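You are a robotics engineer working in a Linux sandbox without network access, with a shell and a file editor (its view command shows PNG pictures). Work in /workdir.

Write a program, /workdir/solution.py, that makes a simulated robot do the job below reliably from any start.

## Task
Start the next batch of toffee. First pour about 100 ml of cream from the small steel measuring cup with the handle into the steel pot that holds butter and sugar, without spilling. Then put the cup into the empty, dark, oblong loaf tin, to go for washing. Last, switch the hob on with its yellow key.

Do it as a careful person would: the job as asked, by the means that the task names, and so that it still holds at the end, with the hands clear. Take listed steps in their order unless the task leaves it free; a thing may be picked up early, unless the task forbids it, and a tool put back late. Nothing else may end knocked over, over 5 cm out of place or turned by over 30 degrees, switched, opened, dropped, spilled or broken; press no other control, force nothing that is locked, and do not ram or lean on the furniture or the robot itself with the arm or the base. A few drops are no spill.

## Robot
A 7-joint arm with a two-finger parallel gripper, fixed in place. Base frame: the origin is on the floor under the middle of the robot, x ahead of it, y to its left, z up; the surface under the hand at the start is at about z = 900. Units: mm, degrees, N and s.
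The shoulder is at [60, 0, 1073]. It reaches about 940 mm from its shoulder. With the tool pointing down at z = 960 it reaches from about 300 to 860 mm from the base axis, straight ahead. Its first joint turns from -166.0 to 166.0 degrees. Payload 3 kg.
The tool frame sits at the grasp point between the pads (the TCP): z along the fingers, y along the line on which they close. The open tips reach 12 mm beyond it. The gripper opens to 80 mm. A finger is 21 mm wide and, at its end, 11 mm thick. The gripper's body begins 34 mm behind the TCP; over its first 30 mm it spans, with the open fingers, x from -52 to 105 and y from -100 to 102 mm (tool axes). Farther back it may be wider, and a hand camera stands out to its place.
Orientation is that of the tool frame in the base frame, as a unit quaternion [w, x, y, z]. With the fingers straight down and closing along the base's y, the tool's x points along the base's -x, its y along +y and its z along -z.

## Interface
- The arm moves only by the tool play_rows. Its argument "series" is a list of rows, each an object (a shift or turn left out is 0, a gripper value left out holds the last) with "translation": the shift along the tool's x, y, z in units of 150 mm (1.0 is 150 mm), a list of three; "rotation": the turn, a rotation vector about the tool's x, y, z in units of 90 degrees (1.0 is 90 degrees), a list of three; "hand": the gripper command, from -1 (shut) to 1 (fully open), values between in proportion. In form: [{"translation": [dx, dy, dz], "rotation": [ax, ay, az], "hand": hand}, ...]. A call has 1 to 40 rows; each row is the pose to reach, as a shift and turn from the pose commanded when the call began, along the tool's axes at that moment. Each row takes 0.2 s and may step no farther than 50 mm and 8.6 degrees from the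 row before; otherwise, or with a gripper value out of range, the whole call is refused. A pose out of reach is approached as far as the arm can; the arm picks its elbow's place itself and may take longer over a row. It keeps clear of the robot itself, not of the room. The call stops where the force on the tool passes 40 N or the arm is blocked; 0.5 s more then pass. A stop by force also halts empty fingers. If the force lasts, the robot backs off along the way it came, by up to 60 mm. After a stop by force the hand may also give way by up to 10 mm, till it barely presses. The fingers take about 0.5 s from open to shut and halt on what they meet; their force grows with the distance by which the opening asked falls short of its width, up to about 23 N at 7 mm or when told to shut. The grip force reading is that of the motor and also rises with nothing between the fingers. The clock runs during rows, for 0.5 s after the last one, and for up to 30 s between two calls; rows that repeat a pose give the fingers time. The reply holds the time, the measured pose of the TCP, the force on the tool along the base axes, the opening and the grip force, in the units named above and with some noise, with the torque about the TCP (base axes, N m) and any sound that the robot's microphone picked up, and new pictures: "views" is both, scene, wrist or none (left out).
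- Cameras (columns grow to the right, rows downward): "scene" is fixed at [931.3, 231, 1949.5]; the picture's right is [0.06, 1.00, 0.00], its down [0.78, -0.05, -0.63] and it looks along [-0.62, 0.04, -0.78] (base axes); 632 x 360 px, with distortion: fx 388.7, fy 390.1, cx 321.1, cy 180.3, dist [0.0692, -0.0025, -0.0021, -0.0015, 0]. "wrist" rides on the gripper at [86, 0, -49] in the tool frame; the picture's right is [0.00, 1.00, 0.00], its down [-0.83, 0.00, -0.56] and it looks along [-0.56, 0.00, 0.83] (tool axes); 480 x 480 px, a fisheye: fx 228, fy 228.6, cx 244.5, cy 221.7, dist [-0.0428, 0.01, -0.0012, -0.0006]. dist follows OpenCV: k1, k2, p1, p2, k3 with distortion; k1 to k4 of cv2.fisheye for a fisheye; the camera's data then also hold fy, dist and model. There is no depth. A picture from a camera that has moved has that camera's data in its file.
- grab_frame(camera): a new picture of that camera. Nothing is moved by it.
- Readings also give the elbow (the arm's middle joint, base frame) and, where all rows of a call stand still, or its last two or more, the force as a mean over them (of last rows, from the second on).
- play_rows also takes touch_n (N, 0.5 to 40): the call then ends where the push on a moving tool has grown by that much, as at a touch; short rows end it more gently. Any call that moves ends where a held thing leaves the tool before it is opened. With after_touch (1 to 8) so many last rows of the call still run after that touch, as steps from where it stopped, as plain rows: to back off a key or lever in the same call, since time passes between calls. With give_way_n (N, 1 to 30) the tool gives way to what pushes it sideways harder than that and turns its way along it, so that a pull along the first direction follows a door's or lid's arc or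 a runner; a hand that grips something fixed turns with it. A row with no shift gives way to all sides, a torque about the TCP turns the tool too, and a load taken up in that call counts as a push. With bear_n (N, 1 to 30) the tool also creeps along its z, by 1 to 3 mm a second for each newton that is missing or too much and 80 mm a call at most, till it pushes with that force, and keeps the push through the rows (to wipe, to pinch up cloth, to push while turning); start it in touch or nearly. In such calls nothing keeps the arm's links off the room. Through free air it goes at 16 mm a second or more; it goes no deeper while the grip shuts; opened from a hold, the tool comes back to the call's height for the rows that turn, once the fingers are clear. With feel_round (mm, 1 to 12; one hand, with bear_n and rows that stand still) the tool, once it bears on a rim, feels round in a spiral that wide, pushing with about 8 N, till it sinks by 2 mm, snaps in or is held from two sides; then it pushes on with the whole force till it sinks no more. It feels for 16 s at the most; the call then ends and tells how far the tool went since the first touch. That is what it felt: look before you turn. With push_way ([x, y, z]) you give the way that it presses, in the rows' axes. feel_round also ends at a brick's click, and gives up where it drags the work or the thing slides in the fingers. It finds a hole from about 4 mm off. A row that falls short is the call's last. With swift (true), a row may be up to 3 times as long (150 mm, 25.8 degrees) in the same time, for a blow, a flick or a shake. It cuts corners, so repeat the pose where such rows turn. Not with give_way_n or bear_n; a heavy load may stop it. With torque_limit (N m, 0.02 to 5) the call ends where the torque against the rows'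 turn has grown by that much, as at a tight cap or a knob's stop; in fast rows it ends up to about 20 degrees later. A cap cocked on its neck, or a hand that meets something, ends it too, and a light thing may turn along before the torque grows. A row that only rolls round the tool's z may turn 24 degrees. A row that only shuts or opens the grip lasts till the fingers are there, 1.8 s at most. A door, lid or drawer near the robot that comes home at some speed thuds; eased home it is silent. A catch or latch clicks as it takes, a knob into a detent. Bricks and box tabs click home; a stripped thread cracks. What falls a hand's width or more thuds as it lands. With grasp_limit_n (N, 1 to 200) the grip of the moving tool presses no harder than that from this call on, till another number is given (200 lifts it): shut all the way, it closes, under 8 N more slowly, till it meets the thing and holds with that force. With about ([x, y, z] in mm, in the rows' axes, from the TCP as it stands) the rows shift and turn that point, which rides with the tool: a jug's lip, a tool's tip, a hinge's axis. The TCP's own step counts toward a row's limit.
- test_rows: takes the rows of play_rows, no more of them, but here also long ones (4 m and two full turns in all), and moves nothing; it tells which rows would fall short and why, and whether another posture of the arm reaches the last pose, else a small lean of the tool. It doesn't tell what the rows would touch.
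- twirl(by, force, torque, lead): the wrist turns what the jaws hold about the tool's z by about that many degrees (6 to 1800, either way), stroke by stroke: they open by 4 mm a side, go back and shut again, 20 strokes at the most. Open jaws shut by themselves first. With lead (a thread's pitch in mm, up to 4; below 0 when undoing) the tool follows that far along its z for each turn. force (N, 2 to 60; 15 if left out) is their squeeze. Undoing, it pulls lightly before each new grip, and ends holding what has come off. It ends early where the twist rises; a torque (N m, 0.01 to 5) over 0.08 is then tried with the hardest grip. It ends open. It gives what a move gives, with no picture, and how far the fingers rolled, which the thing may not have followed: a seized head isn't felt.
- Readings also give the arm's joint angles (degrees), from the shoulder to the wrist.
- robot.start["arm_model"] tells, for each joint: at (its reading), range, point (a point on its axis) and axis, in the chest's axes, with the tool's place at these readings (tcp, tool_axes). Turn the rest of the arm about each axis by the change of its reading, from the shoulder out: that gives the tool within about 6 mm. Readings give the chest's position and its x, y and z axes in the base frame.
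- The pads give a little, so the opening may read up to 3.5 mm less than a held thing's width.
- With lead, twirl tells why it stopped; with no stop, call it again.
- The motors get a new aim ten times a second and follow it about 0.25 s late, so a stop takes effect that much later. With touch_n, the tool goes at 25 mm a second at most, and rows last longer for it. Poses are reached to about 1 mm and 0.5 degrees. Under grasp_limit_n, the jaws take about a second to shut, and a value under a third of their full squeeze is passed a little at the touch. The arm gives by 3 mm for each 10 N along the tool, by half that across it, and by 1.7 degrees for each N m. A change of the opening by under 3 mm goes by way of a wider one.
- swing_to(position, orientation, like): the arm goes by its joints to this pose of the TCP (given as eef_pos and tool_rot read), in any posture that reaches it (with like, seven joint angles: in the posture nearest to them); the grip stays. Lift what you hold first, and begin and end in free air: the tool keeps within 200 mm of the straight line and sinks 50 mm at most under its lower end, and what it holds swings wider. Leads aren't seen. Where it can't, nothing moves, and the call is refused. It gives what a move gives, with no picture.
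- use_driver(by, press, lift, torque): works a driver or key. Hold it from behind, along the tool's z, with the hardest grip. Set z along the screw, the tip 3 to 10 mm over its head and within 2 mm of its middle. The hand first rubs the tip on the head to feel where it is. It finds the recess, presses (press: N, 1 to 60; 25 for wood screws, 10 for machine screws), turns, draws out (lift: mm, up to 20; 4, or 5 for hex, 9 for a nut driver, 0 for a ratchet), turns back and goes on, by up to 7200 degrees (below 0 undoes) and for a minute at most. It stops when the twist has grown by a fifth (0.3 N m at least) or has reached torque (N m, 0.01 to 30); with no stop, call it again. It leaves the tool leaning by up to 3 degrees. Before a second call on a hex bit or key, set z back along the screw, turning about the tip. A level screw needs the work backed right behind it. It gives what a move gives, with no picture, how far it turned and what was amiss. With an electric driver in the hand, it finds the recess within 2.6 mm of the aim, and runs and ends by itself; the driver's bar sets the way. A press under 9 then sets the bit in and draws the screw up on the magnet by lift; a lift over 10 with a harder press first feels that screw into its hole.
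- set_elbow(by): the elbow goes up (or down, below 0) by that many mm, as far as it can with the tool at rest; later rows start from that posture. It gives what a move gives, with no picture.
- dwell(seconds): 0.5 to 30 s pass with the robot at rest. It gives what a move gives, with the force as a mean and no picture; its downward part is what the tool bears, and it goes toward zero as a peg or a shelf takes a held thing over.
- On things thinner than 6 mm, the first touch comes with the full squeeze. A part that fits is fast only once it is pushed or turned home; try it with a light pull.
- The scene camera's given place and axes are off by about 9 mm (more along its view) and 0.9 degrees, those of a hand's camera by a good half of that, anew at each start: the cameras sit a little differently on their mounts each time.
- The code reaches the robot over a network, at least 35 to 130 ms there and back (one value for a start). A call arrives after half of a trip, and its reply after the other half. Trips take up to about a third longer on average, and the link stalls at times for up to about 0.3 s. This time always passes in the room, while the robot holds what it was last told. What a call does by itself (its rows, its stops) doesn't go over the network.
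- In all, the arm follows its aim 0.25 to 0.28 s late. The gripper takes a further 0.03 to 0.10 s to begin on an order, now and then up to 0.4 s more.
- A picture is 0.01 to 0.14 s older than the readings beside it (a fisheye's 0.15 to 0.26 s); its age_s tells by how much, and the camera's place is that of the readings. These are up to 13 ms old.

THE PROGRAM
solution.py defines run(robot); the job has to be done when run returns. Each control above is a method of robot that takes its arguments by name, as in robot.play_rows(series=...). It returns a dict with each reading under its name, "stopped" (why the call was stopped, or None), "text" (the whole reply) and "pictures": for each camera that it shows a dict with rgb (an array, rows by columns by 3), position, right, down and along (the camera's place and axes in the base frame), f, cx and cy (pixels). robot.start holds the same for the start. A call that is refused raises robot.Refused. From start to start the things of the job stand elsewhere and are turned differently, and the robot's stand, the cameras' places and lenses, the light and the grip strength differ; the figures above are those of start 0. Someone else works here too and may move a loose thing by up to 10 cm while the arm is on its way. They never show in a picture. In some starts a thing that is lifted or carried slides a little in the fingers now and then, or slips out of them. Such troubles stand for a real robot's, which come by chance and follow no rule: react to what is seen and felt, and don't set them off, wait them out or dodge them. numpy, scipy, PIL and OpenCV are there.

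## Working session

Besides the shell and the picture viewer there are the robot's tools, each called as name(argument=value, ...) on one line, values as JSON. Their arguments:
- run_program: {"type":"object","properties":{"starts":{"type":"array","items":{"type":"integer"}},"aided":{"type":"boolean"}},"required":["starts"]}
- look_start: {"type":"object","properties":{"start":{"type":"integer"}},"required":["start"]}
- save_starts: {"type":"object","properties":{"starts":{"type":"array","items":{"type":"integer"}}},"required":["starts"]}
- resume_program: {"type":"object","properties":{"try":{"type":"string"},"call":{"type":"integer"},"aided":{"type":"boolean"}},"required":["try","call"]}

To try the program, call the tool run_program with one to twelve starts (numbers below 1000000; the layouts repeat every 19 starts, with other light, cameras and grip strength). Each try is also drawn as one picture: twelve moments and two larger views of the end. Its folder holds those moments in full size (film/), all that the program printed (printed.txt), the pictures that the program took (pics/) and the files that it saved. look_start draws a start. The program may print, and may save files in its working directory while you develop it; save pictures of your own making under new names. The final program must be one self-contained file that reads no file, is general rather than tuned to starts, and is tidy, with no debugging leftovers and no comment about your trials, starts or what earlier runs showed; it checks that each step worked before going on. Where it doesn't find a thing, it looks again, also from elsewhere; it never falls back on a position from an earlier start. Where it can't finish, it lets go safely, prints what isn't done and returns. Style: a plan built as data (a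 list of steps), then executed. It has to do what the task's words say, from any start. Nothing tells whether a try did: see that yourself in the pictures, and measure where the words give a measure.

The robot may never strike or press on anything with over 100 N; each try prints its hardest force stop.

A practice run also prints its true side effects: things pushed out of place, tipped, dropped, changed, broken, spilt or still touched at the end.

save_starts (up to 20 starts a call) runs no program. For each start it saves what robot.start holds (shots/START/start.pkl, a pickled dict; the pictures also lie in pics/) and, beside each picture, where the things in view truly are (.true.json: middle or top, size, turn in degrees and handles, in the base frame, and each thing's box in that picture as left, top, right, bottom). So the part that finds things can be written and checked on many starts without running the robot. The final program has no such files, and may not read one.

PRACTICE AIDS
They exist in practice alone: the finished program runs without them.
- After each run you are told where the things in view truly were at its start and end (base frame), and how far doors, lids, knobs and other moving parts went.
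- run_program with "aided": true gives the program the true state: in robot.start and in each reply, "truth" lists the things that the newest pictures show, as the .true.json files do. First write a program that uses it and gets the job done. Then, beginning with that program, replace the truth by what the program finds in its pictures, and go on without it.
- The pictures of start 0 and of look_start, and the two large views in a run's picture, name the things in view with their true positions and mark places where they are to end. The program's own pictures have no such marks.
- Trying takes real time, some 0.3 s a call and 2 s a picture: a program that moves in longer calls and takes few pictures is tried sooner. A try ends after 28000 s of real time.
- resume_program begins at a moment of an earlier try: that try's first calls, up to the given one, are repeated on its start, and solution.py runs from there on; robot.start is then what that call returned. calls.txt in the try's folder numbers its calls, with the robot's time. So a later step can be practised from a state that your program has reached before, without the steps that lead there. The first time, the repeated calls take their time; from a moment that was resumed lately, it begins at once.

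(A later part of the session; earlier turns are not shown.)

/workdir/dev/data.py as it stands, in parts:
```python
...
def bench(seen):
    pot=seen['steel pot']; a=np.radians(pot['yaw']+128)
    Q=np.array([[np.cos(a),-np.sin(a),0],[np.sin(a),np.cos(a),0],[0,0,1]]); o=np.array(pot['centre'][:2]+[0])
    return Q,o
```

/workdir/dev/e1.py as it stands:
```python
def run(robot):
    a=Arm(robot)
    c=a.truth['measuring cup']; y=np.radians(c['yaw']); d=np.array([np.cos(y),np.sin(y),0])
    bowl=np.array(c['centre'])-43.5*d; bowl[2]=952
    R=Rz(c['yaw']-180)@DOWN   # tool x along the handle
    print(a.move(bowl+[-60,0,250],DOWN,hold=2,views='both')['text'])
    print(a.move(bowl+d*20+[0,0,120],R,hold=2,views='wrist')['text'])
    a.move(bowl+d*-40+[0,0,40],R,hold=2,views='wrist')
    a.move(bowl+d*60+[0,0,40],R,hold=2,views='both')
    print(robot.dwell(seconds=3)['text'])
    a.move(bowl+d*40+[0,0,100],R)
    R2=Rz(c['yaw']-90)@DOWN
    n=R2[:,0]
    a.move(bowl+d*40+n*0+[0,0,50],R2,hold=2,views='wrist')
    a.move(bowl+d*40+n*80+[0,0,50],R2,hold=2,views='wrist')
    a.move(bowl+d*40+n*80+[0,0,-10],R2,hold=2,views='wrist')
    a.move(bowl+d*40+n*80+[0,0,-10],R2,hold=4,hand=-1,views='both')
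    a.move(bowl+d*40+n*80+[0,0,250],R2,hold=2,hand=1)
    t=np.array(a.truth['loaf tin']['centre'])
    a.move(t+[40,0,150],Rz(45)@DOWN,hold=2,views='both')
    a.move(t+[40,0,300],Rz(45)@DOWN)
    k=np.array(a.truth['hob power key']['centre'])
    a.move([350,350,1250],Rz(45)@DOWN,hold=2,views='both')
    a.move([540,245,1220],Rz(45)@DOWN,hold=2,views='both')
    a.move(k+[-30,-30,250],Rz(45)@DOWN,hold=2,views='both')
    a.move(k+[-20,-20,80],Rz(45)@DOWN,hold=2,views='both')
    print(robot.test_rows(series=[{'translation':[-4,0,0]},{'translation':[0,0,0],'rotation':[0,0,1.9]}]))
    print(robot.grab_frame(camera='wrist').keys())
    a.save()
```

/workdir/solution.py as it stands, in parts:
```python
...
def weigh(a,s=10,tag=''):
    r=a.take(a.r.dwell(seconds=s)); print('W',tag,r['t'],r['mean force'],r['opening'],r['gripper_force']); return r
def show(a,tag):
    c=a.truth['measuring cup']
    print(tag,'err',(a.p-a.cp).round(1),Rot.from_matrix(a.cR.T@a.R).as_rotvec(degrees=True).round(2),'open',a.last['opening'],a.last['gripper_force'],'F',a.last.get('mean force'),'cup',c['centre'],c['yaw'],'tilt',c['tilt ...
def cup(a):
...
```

View /tmp/m.png

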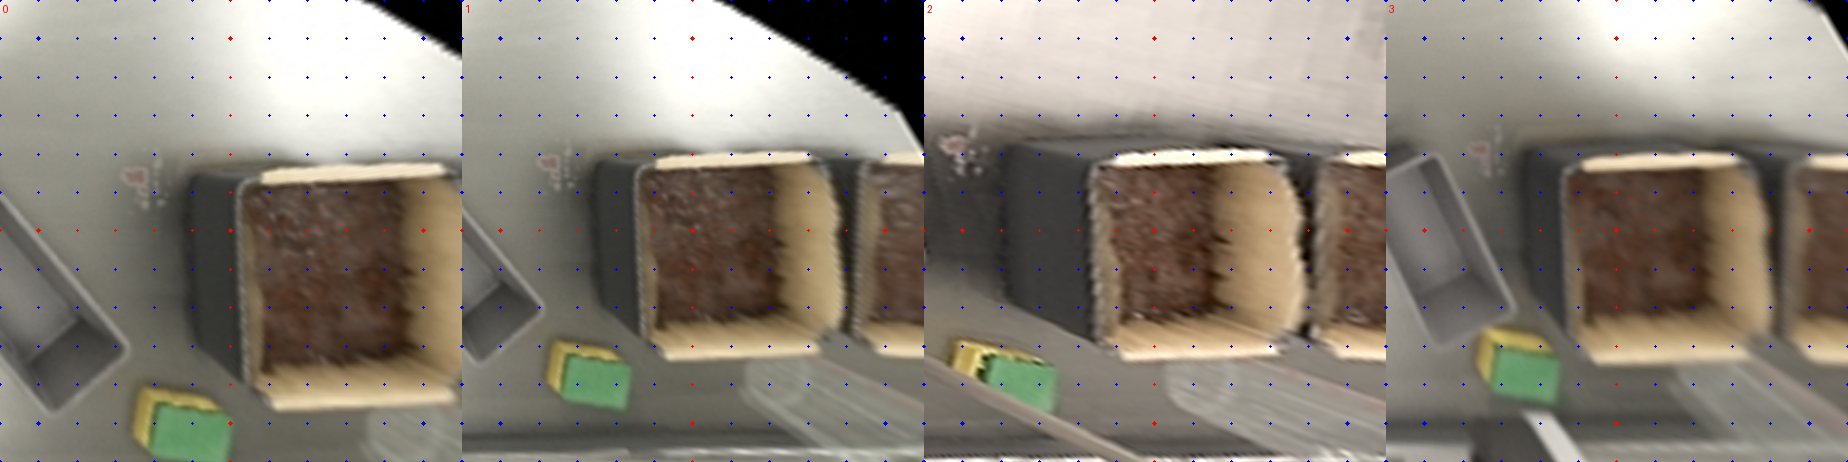

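```bash
cd /workdir; mkdir -p src; cat > src/p1_motion.py <<'EOF'
# ---------------------------------------------------------------- poses (4 x 4 matrices)

def shift(x=0.0, y=0.0, z=0.0):
    T = np.eye(4)
    T[:3, 3] = x, y, z
    return T


def turn(axis, degrees):
    T = np.eye(4)
    T[:3, :3] = Rotation.from_rotvec(np.asarray(axis, float) * np.radians(degrees)).as_matrix()
    return T


def flat(x, y, z, yaw):
    """A level frame at a point, turned about the vertical."""
    return shift(x, y, z) @ turn(Z, yaw)


def apply(T, points):
    return np.asarray(points, float) @ T[:3, :3].T + T[:3, 3]


def heading(vector):
    return np.degrees(np.arctan2(vector[1], vector[0]))


def wrap(degrees, period=360.0):
    return (degrees + period / 2) % period - period / 2


def gap(A, B):
    """Distance and angle between two poses."""
    cosine = (np.trace(A[:3, :3].T @ B[:3, :3]) - 1) / 2
    return np.linalg.norm(A[:3, 3] - B[:3, 3]), np.degrees(np.arccos(np.clip(cosine, -1, 1)))


def tilt_of(T):
    return np.degrees(np.arccos(np.clip(T[2, 2], -1, 1)))


def leg_times(poses, speed):
    return np.array([max(np.divide(gap(a, b), speed).max(), 1e-6) for a, b in zip(poses, poses[1:])])


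def along(poses, shares, speed=(4.0, 1.0)):
    """Poses at the given shares (0 to 1) of the time it takes to run through a chain of poses."""
    knots = np.r_[0, np.cumsum(leg_times(poses, speed))]
    times = np.clip(shares, 0, 1) * knots[-1]
    poses = np.asarray(poses)
    result = np.tile(np.eye(4), (len(times), 1, 1))
    result[:, :3, :3] = Slerp(knots, Rotation.from_matrix(poses[:, :3, :3]))(times).as_matrix()
    for k in range(3):
        result[:, k, 3] = np.interp(times, knots, poses[:, k, 3])
    return result


DOWN = turn(Y, 180)     # fingers down, hand camera towards -x


# ---------------------------------------------------------------- the robot's body and the room

def hand_spheres(opening):
    """Fingers, gripper body, cameras and flange as spheres (x, y, z, radius) in the tool frame."""
    spheres = [(x, y, -46, 12) for x in (-20, 0, 20) for y in range(-90, 91, 15)]
    spheres += [(0, y, z, 32) for y in range(-72, 73, 24) for z in (-70, -95)]
    spheres += [(-38, y, z, 15) for y in (-10, 10) for z in (-52, -78)]
    spheres += [(88, 0, -55, 21), (60, 0, -78, 13), (40, 0, -95, 13)]
    spheres += [(0, 0, -130, 47), (-14, -62, -128, 27), (14, -62, -128, 27), (0, 0, -197, 50), (0, 0, -242, 50)]
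    for side in (-1, 1):
        for x in (-5, 5):
            spheres += [(x, side * (opening / 2 + out), z, r) for out, z, r in ((5, 6, 6), (9, -8, 7), (19, -24, 8))]
    return np.array(spheres, float)


def cup_spheres():
    """The cup's outline as points (x, y, z, radius) in its own frame: rim's middle, x along the handle."""
    angles = np.radians(np.arange(0, 360, 22.5))
    rings = [(CUP_RADIUS * np.cos(a), CUP_RADIUS * np.sin(a), z, 0) for a in angles for z in (0, -CUP_HEIGHT)]
    return np.array(rings + [(x, 0, -2, 9) for x in (70, 95, HANDLE_END - 9)])


def carried(T, spheres):
    return np.c_[apply(T, spheres[:, :3]), spheres[:, 3]]


class Kinematics:
    """The arm's joints, for many postures at once."""

    def __init__(self, start):
        model = start["arm_model"]
        chest = np.eye(4)
        chest[:3, :3], chest[:3, 3] = np.transpose(start["chest axes"]), start["chest position"]
        self.at = np.array(model["at"])
        self.low, self.high = np.transpose(model["range"])
        self.points = apply(chest, model["point"])
        self.axes = np.array(model["axis"]) @ chest[:3, :3].T
        self.axes /= np.linalg.norm(self.axes, axis=1, keepdims=True)
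        self.cross = np.array([np.cross(np.eye(3), axis) for axis in self.axes])
        self.tool = shift(*model["tcp"])
        self.tool[:3, :3] = Rotation.from_matrix(np.transpose(model["tool_axes"])).as_matrix()
        self.tool = chest @ self.tool
        self.shoulder = self.points[0]

    def forward(self, q):
        """Tool poses, and a point on each joint's axis with that axis."""
        T = np.tile(np.eye(4), (len(q), 1, 1))
        points, axes = np.empty((2, len(q), 7, 3))
        for j, angle in enumerate(np.radians(q - self.at).T[:, :, None, None]):
            points[:, j] = T[:, :3, :3] @ self.points[j] + T[:, :3, 3]
            axes[:, j] = T[:, :3, :3] @ self.axes[j]
            R = np.eye(3) + np.sin(angle) * self.cross[j] + (1 - np.cos(angle)) * (self.cross[j] @ self.cross[j])
            T[:, :3, 3] = points[:, j]
            T[:, :3, :3] = T[:, :3, :3] @ R
            T[:, :3, 3] -= T[:, :3, :3] @ self.points[j]
        return T @ self.tool, points, axes

    def solve(self, q, targets, rounds=4):
        """The postures that reach the targets with the least joint motion, and how far they miss."""
        low = np.maximum(self.low, [-999, -999, -999, STRAIGHT_ELBOW, -999, -999, -999])
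        for step in range(rounds + 1):
            T, points, axes = self.forward(q)
            twist = Rotation.from_matrix(targets[:, :3, :3] @ T[:, :3, :3].transpose(0, 2, 1)).as_rotvec()
            error = np.c_[targets[:, :3, 3] - T[:, :3, 3], 200 * twist]
            if step == rounds:
                return q, np.linalg.norm(error, axis=1)
            J = np.concatenate([np.cross(axes, T[:, None, :3, 3] - points), 200 * axes], 2)
            for _ in range(2):
                change = (J @ np.linalg.solve(J.transpose(0, 2, 1) @ J + 30 * np.eye(6), error[..., None]))[..., 0]
                J = J * ~(((q <= low) & (change < 0)) | ((q >= self.high) & (change > 0)))[..., None]
            change = np.degrees(change)
            q = np.clip(q + change / np.maximum(1, abs(change).max(1, keepdims=True) / 15), low, self.high)

    def follow(self, q, paths):
        """Postures and misses along paths (path, step, 4, 4) that all begin at the posture q."""
        postures, misses = [], []
        q = np.tile(q, (len(paths), 1))
        for targets in paths.transpose(1, 0, 2, 3):
            q, miss = self.solve(q, targets)
            postures.append(q)
            misses.append(miss)
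        return np.stack(postures, 1), np.stack(misses, 1)

    def spheres(self, q, hand):
        """Middles and radii of the spheres that cover the arm and what is given for the hand."""
        T, points, axes = self.forward(q)
        forearm = np.array([(260, 0, 58), (215, 0, 58), (170, 45, 50), (120, 80, 38), (70, 90, 38), (0, 72, 55),
                            (0, -8, 52)], float)
        middles = [points[:, None, 5] - forearm[:, :1] * axes[:, None, 4] + forearm[:, 1:2] * axes[:, None, 5],
                   points[:, None, 3] + np.array([[-55], [55]]) * axes[:, None, 3],
                   hand[:, :3] @ T[:, :3, :3].transpose(0, 2, 1) + T[:, None, :3, 3]]
        return np.concatenate(middles, 1), np.r_[forearm[:, 2], 62, 62, hand[:, 3]]

    def in_reach(self, T):
        """Whether the wrist can lie within the stretched arm's length for a tool pose."""
        towards = self.shoulder - apply(T, (0, 0, -207))
        axial = towards @ T[:3, 2]
        return np.hypot(np.linalg.norm(towards - axial * T[:3, 2]) - 88, axial) < 711


def corner_distance(a, b):
    """Signed distance to the region where both signed distances, at right angles, are negative."""
    return np.hypot(np.maximum(a, 0), np.maximum(b, 0)) + np.minimum(np.maximum(a, b), 0)


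def block(frame, xs, ys, zs, rounding=0.0):
    """Distance function of an upright block in a level frame; rounding takes off its upright edges."""
    back = np.linalg.inv(frame)
    middle, half = np.mean([xs, ys, zs], 1), np.ptp([xs, ys, zs], axis=1) / 2

    def distance(points):
        p = abs(apply(back, points) - middle) - half
        return corner_distance(corner_distance(p[..., 0] + rounding, p[..., 1] + rounding) - rounding, p[..., 2])
    return distance


def column(frame, x, y, radius, zs):
    return block(frame, (x - radius, x + radius), (y - radius, y + radius), zs, radius)


def tin_walls(tin):
    """Distance function of the loaf tin's tapering walls."""
    back = np.linalg.inv(tin)

    def distance(points):
        p = apply(back, points)
        x, y, taper = abs(p[..., 0]), abs(p[..., 1]), np.clip(-p[..., 2] / TIN_HEIGHT, 0, 1) * TIN_TAPER
        outside = corner_distance(x - TIN_OUTER[0], y - TIN_OUTER[1])
        inside = np.minimum(TIN_INNER[0] - x, TIN_INNER[1] - y) - taper
        return corner_distance(np.maximum(outside, inside), p[..., 2])
    return distance


def furniture(hob):
    """What stands fixed round the hob, in the hob's frame: x to the back of the bench, y to its left."""
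    level = hob @ shift(z=-hob[2, 3])
    return [block(level, (-135, 600), (-2000, 2000), (0, BENCH_Z)),             # bench
            block(level, (-38, 332), (-148, 148), (0, HOB_Z)),                  # hob
            column(level, 301, 388, 13, (0, 1700)),                             # post of the shelves
            block(level, (280, 700), (-2000, 408), (1280, 2000)),               # shelves
            block(level, (-25, 260), (-430, -210), (0, 980)),                   # scale
            block(level, (125, 400), (825, 1400), (0, 1000))]                   # filled tins


def clearance(obstacles, middles, radii):
    return (np.min([distance(middles) for distance in obstacles], 0) - radii).min(-1)


# ---------------------------------------------------------------- moving

class Trouble(Exception):
    """A step did not work."""


class Dropped(Trouble):
    """What the fingers held has left them."""


class Arm:
    """Runs chains of tool poses on the robot and finds ways that keep clear of obstacles."""

    def __init__(self, robot):
        self.robot = robot
        self.kinematics = Kinematics(robot.start)
        self.reading = robot.start
        self.aim = self.pose

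    @property
    def pose(self):
        w, x, y, z = self.reading["tool_rot"]
        T = shift(*self.reading["eef_pos"])
        T[:3, :3] = Rotation.from_quat([x, y, z, w]).as_matrix()
        return T

    @property
    def joints(self):
        return np.array(self.reading["joint angles"])

    @property
    def opening(self):
        return self.reading["opening"]

    def play(self, poses, opening=None, **options):
        """One call, a row for each pose. Returns why it was stopped, or None."""
        rows = []
        for step in np.linalg.inv(self.aim) @ np.asarray(poses):
            rows.append({"translation": (step[:3, 3] / 150).tolist(),
                         "rotation": (Rotation.from_matrix(step[:3, :3]).as_rotvec(degrees=True) / 90).tolist()})
            if opening is not None:
                rows[-1]["hand"] = opening / 40 - 1
        self.reading = self.robot.play_rows(series=rows, **options)
        stopped = self.reading["stopped"]
        distance, angle = gap(poses[-1], self.pose)
        if not stopped and (distance > 12 or angle > 4):
            stopped = "the arm fell short"
        self.aim = self.pose if stopped else poses[-1]
        if stopped and "left the tool" in stopped:
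            raise Dropped("the cup slipped out of the fingers")
        return stopped

    def glide(self, poses, speed, **options):
        """Runs through poses with a soft start and stop. Returns why it was stopped, or None."""
        chain = [self.aim, *poses]
        count = int(np.ceil(leg_times(chain, speed).sum() / ROW_TIME)) + RAMP_ROWS
        calls = int(np.ceil(count / (MAX_ROWS - RAMP_ROWS - 1)))
        count = int(np.ceil((count - RAMP_ROWS) / calls)) + RAMP_ROWS
        pace = np.minimum(np.minimum(np.arange(1, count + 1), np.arange(count, 0, -1)), RAMP_ROWS + 1)
        for call in range(calls):
            rows = along(chain, (call + np.cumsum(pace) / pace.sum()) / calls, speed)
            stopped = self.play([*rows, rows[-1]], **options)
            if stopped:
                return stopped
        return None

    def move(self, poses, speed, **options):
        stopped = self.glide(poses, speed, **options)
        if stopped:
            raise Trouble(stopped)

    def grip(self, opening):
        self.play([self.aim] * 4, opening)

    def rest(self, seconds):
        """Stands still and returns the mean weight that the tool bears."""
        self.reading = self.robot.dwell(seconds=seconds)
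        return -self.reading["mean force"][2]

    def routes(self, goal):
        """Ways to a goal, each as legs: up, across (turning either way round, straight or bowed inwards), down."""
        start = self.aim
        (x0, y0, z0), (x1, y1, z1) = start[:3, 3], goal[:3, 3]
        x, y, z, w = Rotation.from_matrix(goal[:3, :3] @ start[:3, :3].T).as_quat()
        yaw = wrap(2 * np.degrees(np.arctan2(z, w)))
        inwards = self.kinematics.shoulder[:2] - [(x0 + x1) / 2, (y0 + y1) / 2]
        top = max(z0, z1)
        heights = {(z0, z1), (top, top), (z0, z0) if z0 > z1 else (z0, top), (max(top, 1200), max(top, 1200))}
        for swing in [yaw] + [yaw - np.sign(yaw) * 360] * bool(abs(yaw) > 25):
            halfway = along([turn(Z, swing / 2) @ start, turn(Z, -swing / 2) @ goal], [0.5])[0]
            for h0, h1 in heights:
                for bow in (0, 0.25):
                    middle = halfway.copy()
                    middle[:3, 3] = *(np.array([x0 + x1, y0 + y1]) / 2 + bow * inwards), max(h0, h1)
                    if not bow:
                        middle[2, 3] = (h0 + h1) / 2
                    yield [[shift(z=h0 - z0) @ start], [middle, shift(z=h1 - z1) @ goal], [goal]]

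    def choose(self, options, obstacles, hand, way_only=()):
        """Of options (cost, poses), the best one that the arm can get to and run through.

        Returns its index and the legs to its first pose. The obstacles in way_only count on the way there alone.
        """
        trials, paths = [], []
        for index, (cost, poses) in enumerate(options):
            work = along([poses[0], *poses], np.linspace(0, 1, 12)[1:])
            for legs in self.routes(poses[0]):
                chain = [self.aim] + [pose for leg in legs for pose in leg]
                trials.append((cost + leg_times(chain, (100, 30)).sum(), index, legs))
                paths.append(np.concatenate([along(chain, np.linspace(0, 1, 40)), work]))
        if not trials:
            raise Trouble("it is out of reach")
        q, miss = self.kinematics.follow(self.joints, np.array(paths))
        slack = np.minimum(q - self.kinematics.low, self.kinematics.high - q).min(2)
        strain = (3 * np.clip(1 - slack / 12, 0, 1).mean(1) + 6 * np.clip(1 - slack[:, 39:] / 12, 0, 1).max(1)
                  + abs(q[:, 39:, 2]).max(1) / 20 + np.clip(abs(np.diff(q, axis=1)).max((1, 2)) - 15, 0, None) / 2)
        costs = np.array([trial[0] for trial in trials]) + strain
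        best = (np.inf, None)
        for k in np.argsort(costs):
            if costs[k] < best[0] and miss[k].max() < 2.5:
                middles, radii = self.kinematics.spheres(q[k], hand)
                free = clearance(obstacles, middles, radii)
                if way_only:
                    free[:40] = np.minimum(free[:40], clearance(way_only, middles[:40], radii))
                if free[1:].min() > min(LEAST_CLEARANCE, free[0] - 1):
                    tight = np.clip(1 - free / GOOD_CLEARANCE, 0, None) ** 2
                    best = min(best, (costs[k] + 3 * tight[1:39].sum() + 25 * tight[39:].max(), k))
                    if best[1] == k:
                        self.forecast = q[k], free
        if best[1] is None:
            raise Trouble("the arm finds no clear way")
        return trials[best[1]][1:]

    def travel(self, options, obstacles, hand, speed, way_only=()):
        """Goes to the first pose of the best option and returns that option's index."""
        index, legs = self.choose(options, obstacles, hand, way_only)
        for leg in legs:
            if max(gap(self.aim, leg[-1])) > 0.2:
                self.move(leg, speed)
        return index


EOF
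cat > src/p0_head.py <<'EOF'
"""Pours about 100 ml of cream into the pot, puts the cup into the loaf tin and switches the hob on.

Units are mm, degrees, N and s. Poses are 4 x 4 matrices in the base frame.
"""
import itertools

import cv2
import numpy as np
from scipy.optimize import least_squares
from scipy.spatial.transform import Rotation, Slerp

X, Y, Z = np.eye(3)

# Shapes of the things.
BENCH_Z = 900.0
CUP_RADIUS, CUP_HEIGHT, HANDLE_END = 39.3, 52.0, 126.0
TIN_OUTER, TIN_INNER, TIN_TAPER, TIN_HEIGHT = (125.0, 65.0), (118.0, 57.5), 9.5, 70.0
HOB_Z = 964.5
KEY = (0.0, -104.6, 0.5)                # in the hob's frame, whose origin is the middle of the row of keys
POT_RADIUS, POT_Z = 122.0, 1116.0

# Motion.
ROW_TIME, MAX_ROWS, RAMP_ROWS = 0.2, 40, 3
FREE, LADEN, FINE = (200.0, 40.0), (110.0, 28.0), (40.0, 10.0)      # mm/s and degrees/s
LEAST_CLEARANCE, GOOD_CLEARANCE = 3.0, 40.0
STRAIGHT_ELBOW = 38.0


EOF
cat > dev/aid1.py <<'EOF'
import pickle, time
class Spy:
    def __init__(s,robot): s.r=robot; s.start=robot.start; s.Refused=robot.Refused; s.log=[]; s.truth={}; s.tag='start'; s.note(robot.start,'start',{})
    def note(s,rep,name,kw):
        for t in rep.get('truth',[]) or []:
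            o=s.truth.get(t['name'])
            if o and t['name'] in ('loaf tin','steel pot','measuring cup') and s.tag not in ('held',) and not getattr(s,'holding',0) and np.linalg.norm(np.subtract(o['centre'],t['centre']))>12: print('  MOVED',t['name'],o['centre'],t['centre'],o['yaw'],t['yaw'],'at',s.tag,rep.get('t'),rep.get('eef_pos'))
            s.truth[t['name']]=t
        s.log.append(dict({k:v for k,v in rep.items() if k not in('text','truth')},call=name,kw=kw,tag=s.tag,truth={k:v for k,v in s.truth.items() if k in ('loaf tin','steel pot','measuring cup','hob power key')}))
        return rep
    def __getattr__(s,name):
        return lambda **kw: s.note(getattr(s.r,name)(**kw),name,kw)
    def cup(s):
        c=s.truth['measuring cup']; return flat(*c['centre'][:2],952,c['yaw'])@shift(-43.5)
    def tin(s):
        c=s.truth['loaf tin']; return flat(*c['centre'][:2],970,c['yaw'])
    def pot(s):
        c=s.truth['steel pot']; return flat(*c['centre'][:2],1116,c['yaw'])
    def hob(s):
        c=s.truth['hob power key']; return flat(*c['centre'][:2],HOB_Z,s.yaw0+128)@shift(0,104.6)
def grasp(pitch):
    a=np.radians(pitch)
    return shift(38.4+10.5*np.cos(a)+max(12*np.sin(a),-4*np.sin(a)),0,-4)@DOWN@turn(Y,pitch)
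def run(robot):
    spy=Spy(robot); spy.yaw0=spy.truth['steel pot']['yaw']
    try: job(spy)
    except Trouble as e: print('TROUBLE',spy.tag,e)
    pickle.dump(spy.log,open('log.pkl','wb'))
def job(spy):
    arm=Arm(spy); hob=spy.hob()
    def room():
        pot=spy.pot()@shift(z=-POT_Z)
        return furniture(hob)+[column(pot,0,0,POT_RADIUS+1,(0,POT_Z)),block(pot,(-186,186),(-48,48),(1098,1118),25),tin_walls(spy.tin())]
    def go(tag,opts,hand,speed=FREE,**kw):
        spy.tag=tag; t=time.process_time()
        i=arm.travel(opts,room(),hand,speed,**kw)
        q,free=arm.forecast
        print(tag,i,'dq',(arm.joints-q[39]).round().tolist(),'q',arm.joints.round().tolist(),'free',free[:40].min().round(),free[39:].min().round(),'cpu',round(time.process_time()-t,1))
        return i
    def snap(tag,both=False):
        spy.tag=tag; arm.play([arm.aim],views='both' if both else 'wrist')
    def view(target,dists,yaws,y0):
        o=[]
        for (back,h) in dists:
            for yaw in yaws:
                o.append((abs(yaw)/30+dists.index((back,h))*2,[flat(target[0],target[1],target[2]+h,y0+yaw)@shift(-back)@DOWN]))
        return o
    H=hand_spheres(80); by=heading(hob[:3,0])
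    az=lambda T:heading(T[:3,3]-arm.kinematics.shoulder)
    go('survey',view(apply(hob,(60,250,0)),[(40,280),(100,260)],[0,30,-30],by),H); snap('survey',1)
    go('tinlook',view(spy.tin()[:3,3],[(60,200),(130,200),(200,180)],[0,30,-30],az(spy.tin())),H); snap('tinlook',1)
    go('cuplook',view(spy.cup()[:3,3],[(30,170),(90,170)],[0,30,-30,60,-60],az(spy.cup())),H); snap('cuplook')
    for attempt in range(4):
        cup=spy.cup(); ps=[10,5,0,18,-5,-10]
        i=go('hover',[(c,[shift(z=60)@cup@shift(10)@grasp(p),cup@shift(10)@grasp(p),cup@grasp(p)]) for p,c in zip(ps,[0,1,3,2,8,14])],hand_spheres(40))
        G=grasp(ps[i]); arm.grip(40); snap('hover')
        if gap(cup,spy.cup())[0]>5: continue
        arm.move([cup@shift(10)@G],FINE); snap('down'); arm.grip(26)
        arm.move([cup@shift(-2.5)@G],(12,5)); arm.grip(0); snap('shut'); print('pitch',ps[i],'grip',arm.opening,arm.reading['gripper_force'])
        spy.holding=1
        try:
            spy.tag='lift'; arm.move([shift(z=30)@arm.aim],FINE); snap('lifted'); c=spy.truth['measuring cup']; print('lifted',c['tilt'],c['foot_top_z'],arm.opening)
            print('w',arm.rest(10))
            break
        except Dropped as e:
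            print('DROPPED',arm.pose[2,3],arm.reading['t'],spy.truth['measuring cup']); arm.grip(40); arm.move([shift(z=40)@arm.aim],FINE); snap('lost'); spy.holding=0
    inhand=np.linalg.inv(G); load=np.r_[hand_spheres(18),carried(inhand,cup_spheres())]
    pot=spy.pot()
    def pour(yaw,side,back,th):
        lipdir=turn(Z,180+side)[:3,0]
        C=turn(Z,yaw)@turn(np.cross(Z,lipdir),th)@shift(*(-CUP_RADIUS*lipdir))
        T=C@G; s=carried(T,load)
        p=pot[:3,3]-15*(turn(Z,yaw)[:3,:3]@lipdir)-back*hob[:3,0]
        return shift(p[0],p[1],POT_Z+16-(s[:,2]-s[:,3]).min())@T
    sides=SIDES
    cand=[(yaw+by,side,back) for yaw in range(0,360,30) for side in sides for back in (5,30)]
    cand=[c for c in cand if all(arm.kinematics.in_reach(pour(*c,t)) for t in (0,70))]
    i=go('topot',[(c[2]/15,[pour(*c,t) for t in range(0,91,15)]) for c in cand],load,LADEN); P=cand[i]; print('pour',P[0]-by,P[1:])
    snap('p0',1); c=spy.truth['measuring cup']; print('at pot',c['tilt'],c['foot_top_z']); print('w0',arm.rest(30)); th=0
    for t in ANGLES:
        spy.tag='pouring'
        arm.move([pour(*P,x) for x in np.linspace(th,t,5)[1:]],(60,6)); th=t
        w=[arm.rest(3),arm.rest(20)]; snap(f'p{t}'); print('pour',t,spy.truth['measuring cup']['tilt'],w,arm.opening)
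        if BACK:
            arm.move([pour(*P,x) for x in np.linspace(th,0,5)[1:]],(80,20)); th=0; print('   back',arm.rest(20)); snap(f'b{t}')
    arm.move([pour(*P,x) for x in np.linspace(th,0,5)[1:]],(80,20)); print('w1',arm.rest(30)); snap('poured',1)
    tin=spy.tin(); walls=[tin_walls(tin)]; out=turn(Z,az(tin))[:3,0]; C=cup_spheres(); hs=hand_spheres(34); cand=[]
    for end,skew,x,lean,drop in itertools.product((0,180),(0,-8,8),(-10,-30,-50),(0,6,12,18,24,30,36),(0,5,10,16,24)):
        cupT=tin@turn(Z,end)@shift(x)@turn(Z,skew); cupT[:3,:3]=turn(np.cross(out,Z),lean)[:3,:3]@cupT[:3,:3]
        cupT[:3,3]+=out*np.sin(np.radians(lean))*-20
        s=carried(cupT,C); cupT[2,3]+=BENCH_Z+2+drop-s[:,2].min(); T=cupT@G
        if not arm.kinematics.in_reach(T): continue
        s=carried(cupT,C); a=clearance(walls,s[:,:3],s[:,3]); s=carried(T,hs); b=clearance(walls+furniture(hob),s[:,:3],s[:,3])
        if min(a,b)>3: cand.append((lean/4+drop/2+max(0,9-a)+max(0,9-b),end,skew,x,lean,drop,a.round(),b.round(),T))
    cand=[c for e in (0,180) for c in sorted([c for c in cand if c[1]==e],key=lambda c:c[0])[:6]]
    go('tinside',[(abs(y)/40+k,[flat(*tin[:2,3],1160,az(tin)+y)@shift(-b,s*260)@turn(Z,180)@shift(-47,0,4)@G]) for y in (0,40,-40) for s in (1,-1) for k,b in enumerate((120,220))],load,LADEN); snap('tinside',1)
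    i=go('totin',[(c[0],[shift(z=100)@c[-1],shift(z=8)@c[-1]]) for c in cand],load,LADEN); print('tin',cand[i][:-1]); snap('overtin',1)
    print('lower',arm.glide([cand[i][-1]],FINE,touch_n=5)); snap('intin'); print('w',arm.rest(3),spy.truth['measuring cup'])
    arm.grip(32); arm.move([shift(z=100)@arm.aim],FINE); snap('left'); arm.grip(80)
    go('check',view(spy.tin()[:3,3],[(60,200),(130,200),(200,180)],[0,30,-30,60,-60,90,-90],az(spy.tin())),H); snap('check',1); spy.holding=0
    key=apply(hob,KEY); arm.grip(0)
    cand=[flat(*key,by+a)@turn(Y,-l)@turn(Z,y)@DOWN for a in (0,-30) for l in (20,30) for y in (0,-45,45,180)]
    tip=np.array([(x,y,12) for x in (-9,9) for y in (-9,9)],float)
    def seat(T):
        p=apply(T,tip); w=np.exp(-(p[:,2]-p[:,2].min())/1.5); c=w@p/w.sum(); return shift(key[0]-c[0],key[1]-c[1],key[2]-p[:,2].min())@T
    cand=[seat(T) for T in cand]
    i=go('tokey',[(k%4,[shift(z=60)@T,shift(z=25)@T]) for k,T in enumerate(cand)],hand_spheres(0)); snap('overkey')
    arm.move([shift(z=8)@cand[i]],FINE)
    print('press',arm.glide([shift(z=-5)@cand[i]],(5,5),touch_n=6),arm.pose[2,3]-cand[i][2,3],arm.reading['ft_force'],spy.truth['hob power key']['now'],[(k,v) for k,v in arm.reading.items() if 'sound' in k or 'hear' in k])
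    arm.move([shift(z=60)@cand[i]],FINE); snap('pressed')
EOF
(cat src/p0_head.py src/p1_motion.py dev/aid1.py; echo "SIDES=(90,-90); ANGLES=(20,30,40,50,60,70,90); BACK=False") > solution.py; python3 -c "import solution"
```

```text
(no output)
```

run_program(starts=[1], aided=true)

```text
start 1: the program ran to its end; ended at 47 s after 19 calls; force stops 0; side effects: spilled 19 ml or g; something was spilt; picture: runs/005_start1/film.png
truly, at the start (base frame, mm): measuring cup middle [302.0, 477.0, 926.0], turned 43.0 degrees; steel pot middle [690.0, 396.0, 1040.0], turned -83.0 degrees; loaf tin middle [269.0, 838.0, 935.0], turned -67.0 degrees; hob power key middle [636.0, 194.0, 964.0], slid to -0.0 (shut 0.0, open 2.0)
truly, at the end (base frame, mm): measuring cup middle [359.0, 477.0, 934.0], turned 37.0 degrees; steel pot middle [690.0, 396.0, 1040.0], turned -83.0 degrees; loaf tin middle [269.0, 838.0, 935.0], turned -67.0 degrees; hob power key middle [636.0, 194.0, 964.0], slid to -0.0 (shut 0.0, open 2.0); butter piece middle [616.0, 388.0, 1066.0], turned -135.0 degrees; hob minus key middle [575.0, 255.0, 964.0], slid to -0.0 (shut 0.0, open 2.0); muscovado sugar brick middle [663.0, 423.0, 996.0], turned -135.0 degrees; butter piece middle [672.0, 456.0, 1043.0], turned -131.0 degrees; butter piece middle [685.0, 407.0, 1058.0], turned -121.0 degrees; induction hob middle [666.0, 372.0, 932.0], turned -45.0 degrees; hob plus key middle [602.0, 228.0, 964.0], slid to -0.0 (shut 0.0, open 2.0); butter piece middle [684.0, 333.0, 1059.0], turned -123.0 degrees; probe thermometer middle [619.0, 725.0, 909.0], turned -45.0 degrees; muscovado sugar brick middle [718.0, 368.0, 996.0], turned -135.0 degrees; butter piece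 middle [734.0, 430.0, 1042.0], turned -125.0 degrees; butter piece middle [731.0, 372.0, 1063.0], turned -117.0 degrees
truly, parts that move: hob power key slides from 0 (shut) to 2 (open) mm: -0 at the start, -0 to -0 on the way, -0 at the end; hob minus key slides from 0 (shut) to 2 (open) mm: -0 at the start, -0 to -0 on the way, -0 at the end; hob plus key slides from 0 (shut) to 2 (open) mm: -0 at the start, -0 to -0 on the way, -0 at the end; cloth drawer slides from 0 (shut) to 400 (open) mm: 0 at the start, 0 to 0 on the way, 0 at the end; thermometer power key slides from 0 (shut) to 2 (open) mm: -0 at the start, -0 to -0 on the way, -0 at the end
survey 0 dq [-2.0, 0.0, 2.0, -0.0, -0.0, 0.0, 0.0] q [58.0, 3.0, -4.0, 90.0, 0.0, 88.0, 8.0] free 176.0 176.0 cpu 0.4
tinlook 3 dq [0.0, -1.0, -1.0, 1.0, 1.0, -0.0, 0.0] q [74.0, 42.0, 5.0, 42.0, -3.0, 96.0, 1.0] free 142.0 143.0 cpu 0.9
cuplook 0 dq [1.0, -0.0, -1.0, 0.0, -0.0, -0.0, 0.0] q [66.0, -17.0, -1.0, 129.0, -0.0, 68.0, 0.0] free 143.0 203.0 cpu 0.7
hover 0 dq [-1.0, -0.0, 1.0, 0.0, -0.0, -0.0, 0.0] q [63.0, 9.0, -1.0, 115.0, 4.0, 66.0, 17.0] free 95.0 35.0 cpu 0.4
pitch 10 grip 17.3 22.0
lifted 0 [929.0, 982.0] 17.3
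w 1.9
TROUBLE topot the cup slipped out of the fingers
```

```bash
cd /workdir; cat > dev/showlog.py <<'EOF'
import pickle,sys,numpy as np
L=pickle.load(open(sys.argv[1]+'/log.pkl','rb')); a=int(sys.argv[2]); b=int(sys.argv[3]) if len(sys.argv)>3 else len(L)
for i,l in list(enumerate(L))[a:b]:
    c=l.get('truth',{}).get('measuring cup',{})
    print(i,l['tag'],l['call'],len(l['kw'].get('series',[])),l.get('t'),l.get('eef_pos'),l.get('opening'),l.get('gripper_force'),l.get('mean force'),(l['stopped'] or '')[:60],[(k,v) for k,v in l.items() if 'sound' in k or 'hear' in k],c.get('centre'),c.get('yaw'),c.get('tilt'),c.get('foot_top_z'))
EOF
python3 dev/showlog.py runs/005_start1 13; python3 -c "
import pickle
L=pickle.load(open('/workdir/runs/005_start1/log.pkl','rb')); print(L[-1].keys()); print([round(r['translation'][2]*150) for r in L[-1]['kw']['series']],[round(r['rotation'][2]*90) for r in L[-1]['kw']['series']])"
```

```text
13 down play_rows 10 26.9 [305.5, 481.4, 947.8] 26.1 0.0 None  [] [301.0, 476.0, 926.0] 43.0 0 [900.0, 952.0]
14 down play_rows 4 28.5 [306.1, 480.5, 947.8] 17.3 21.9 [-0.28, 0.3, 0.04]  [] [301.0, 476.0, 926.0] 43.0 0 [900.0, 952.0]
15 shut play_rows 1 29.3 [306.1, 480.5, 947.8] 17.3 22.0 [-0.2, 0.56, 0.14]  [] [301.0, 476.0, 926.0] 43.0 0 [900.0, 952.0]
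16 lift play_rows 8 31.6 [305.7, 480.8, 977.5] 17.3 22.9 None  [] [300.0, 476.0, 956.0] 43.0 0 [929.0, 982.0]
17 lifted play_rows 1 32.4 [305.6, 480.8, 977.3] 17.3 22.3 [0.08, 0.12, -2.18]  [] [300.0, 476.0, 956.0] 43.0 0 [929.0, 982.0]
18 lifted dwell 0 43.0 [305.6, 480.8, 977.3] 17.3 22.6 [-0.03, -0.06, -1.9]  [] [300.0, 476.0, 956.0] 43.0 0 [929.0, 982.0]
19 topot play_rows 15 46.6 [305.0, 479.8, 1048.0] 0.1 17.2 None stopped in row 7: the held thing left the tool; the commande [] [355.0, 481.0, 931.0] 41.0 10 [891.0, 970.0]
dict_keys(['stopped', 't', 'eef_pos', 'tool_rot', 'ft_force', 'wrist_torque', 'opening', 'gripper_force', 'joint angles', 'elbow', "joints allow a turn about the tool's z of", 'chest position', 'chest axes', 'stopped in row 7', 'pictures', 'call', 'kw', 'tag', 'truth'])
[-5, -15, -30, -50, -70, -89, -109, -129, -149, -169, -189, -204, -214, -219, -219] [0, 0, 0, 0, 0, 0, 0, 0, 0, 0, 0, 0, 0, 0, 0]
```

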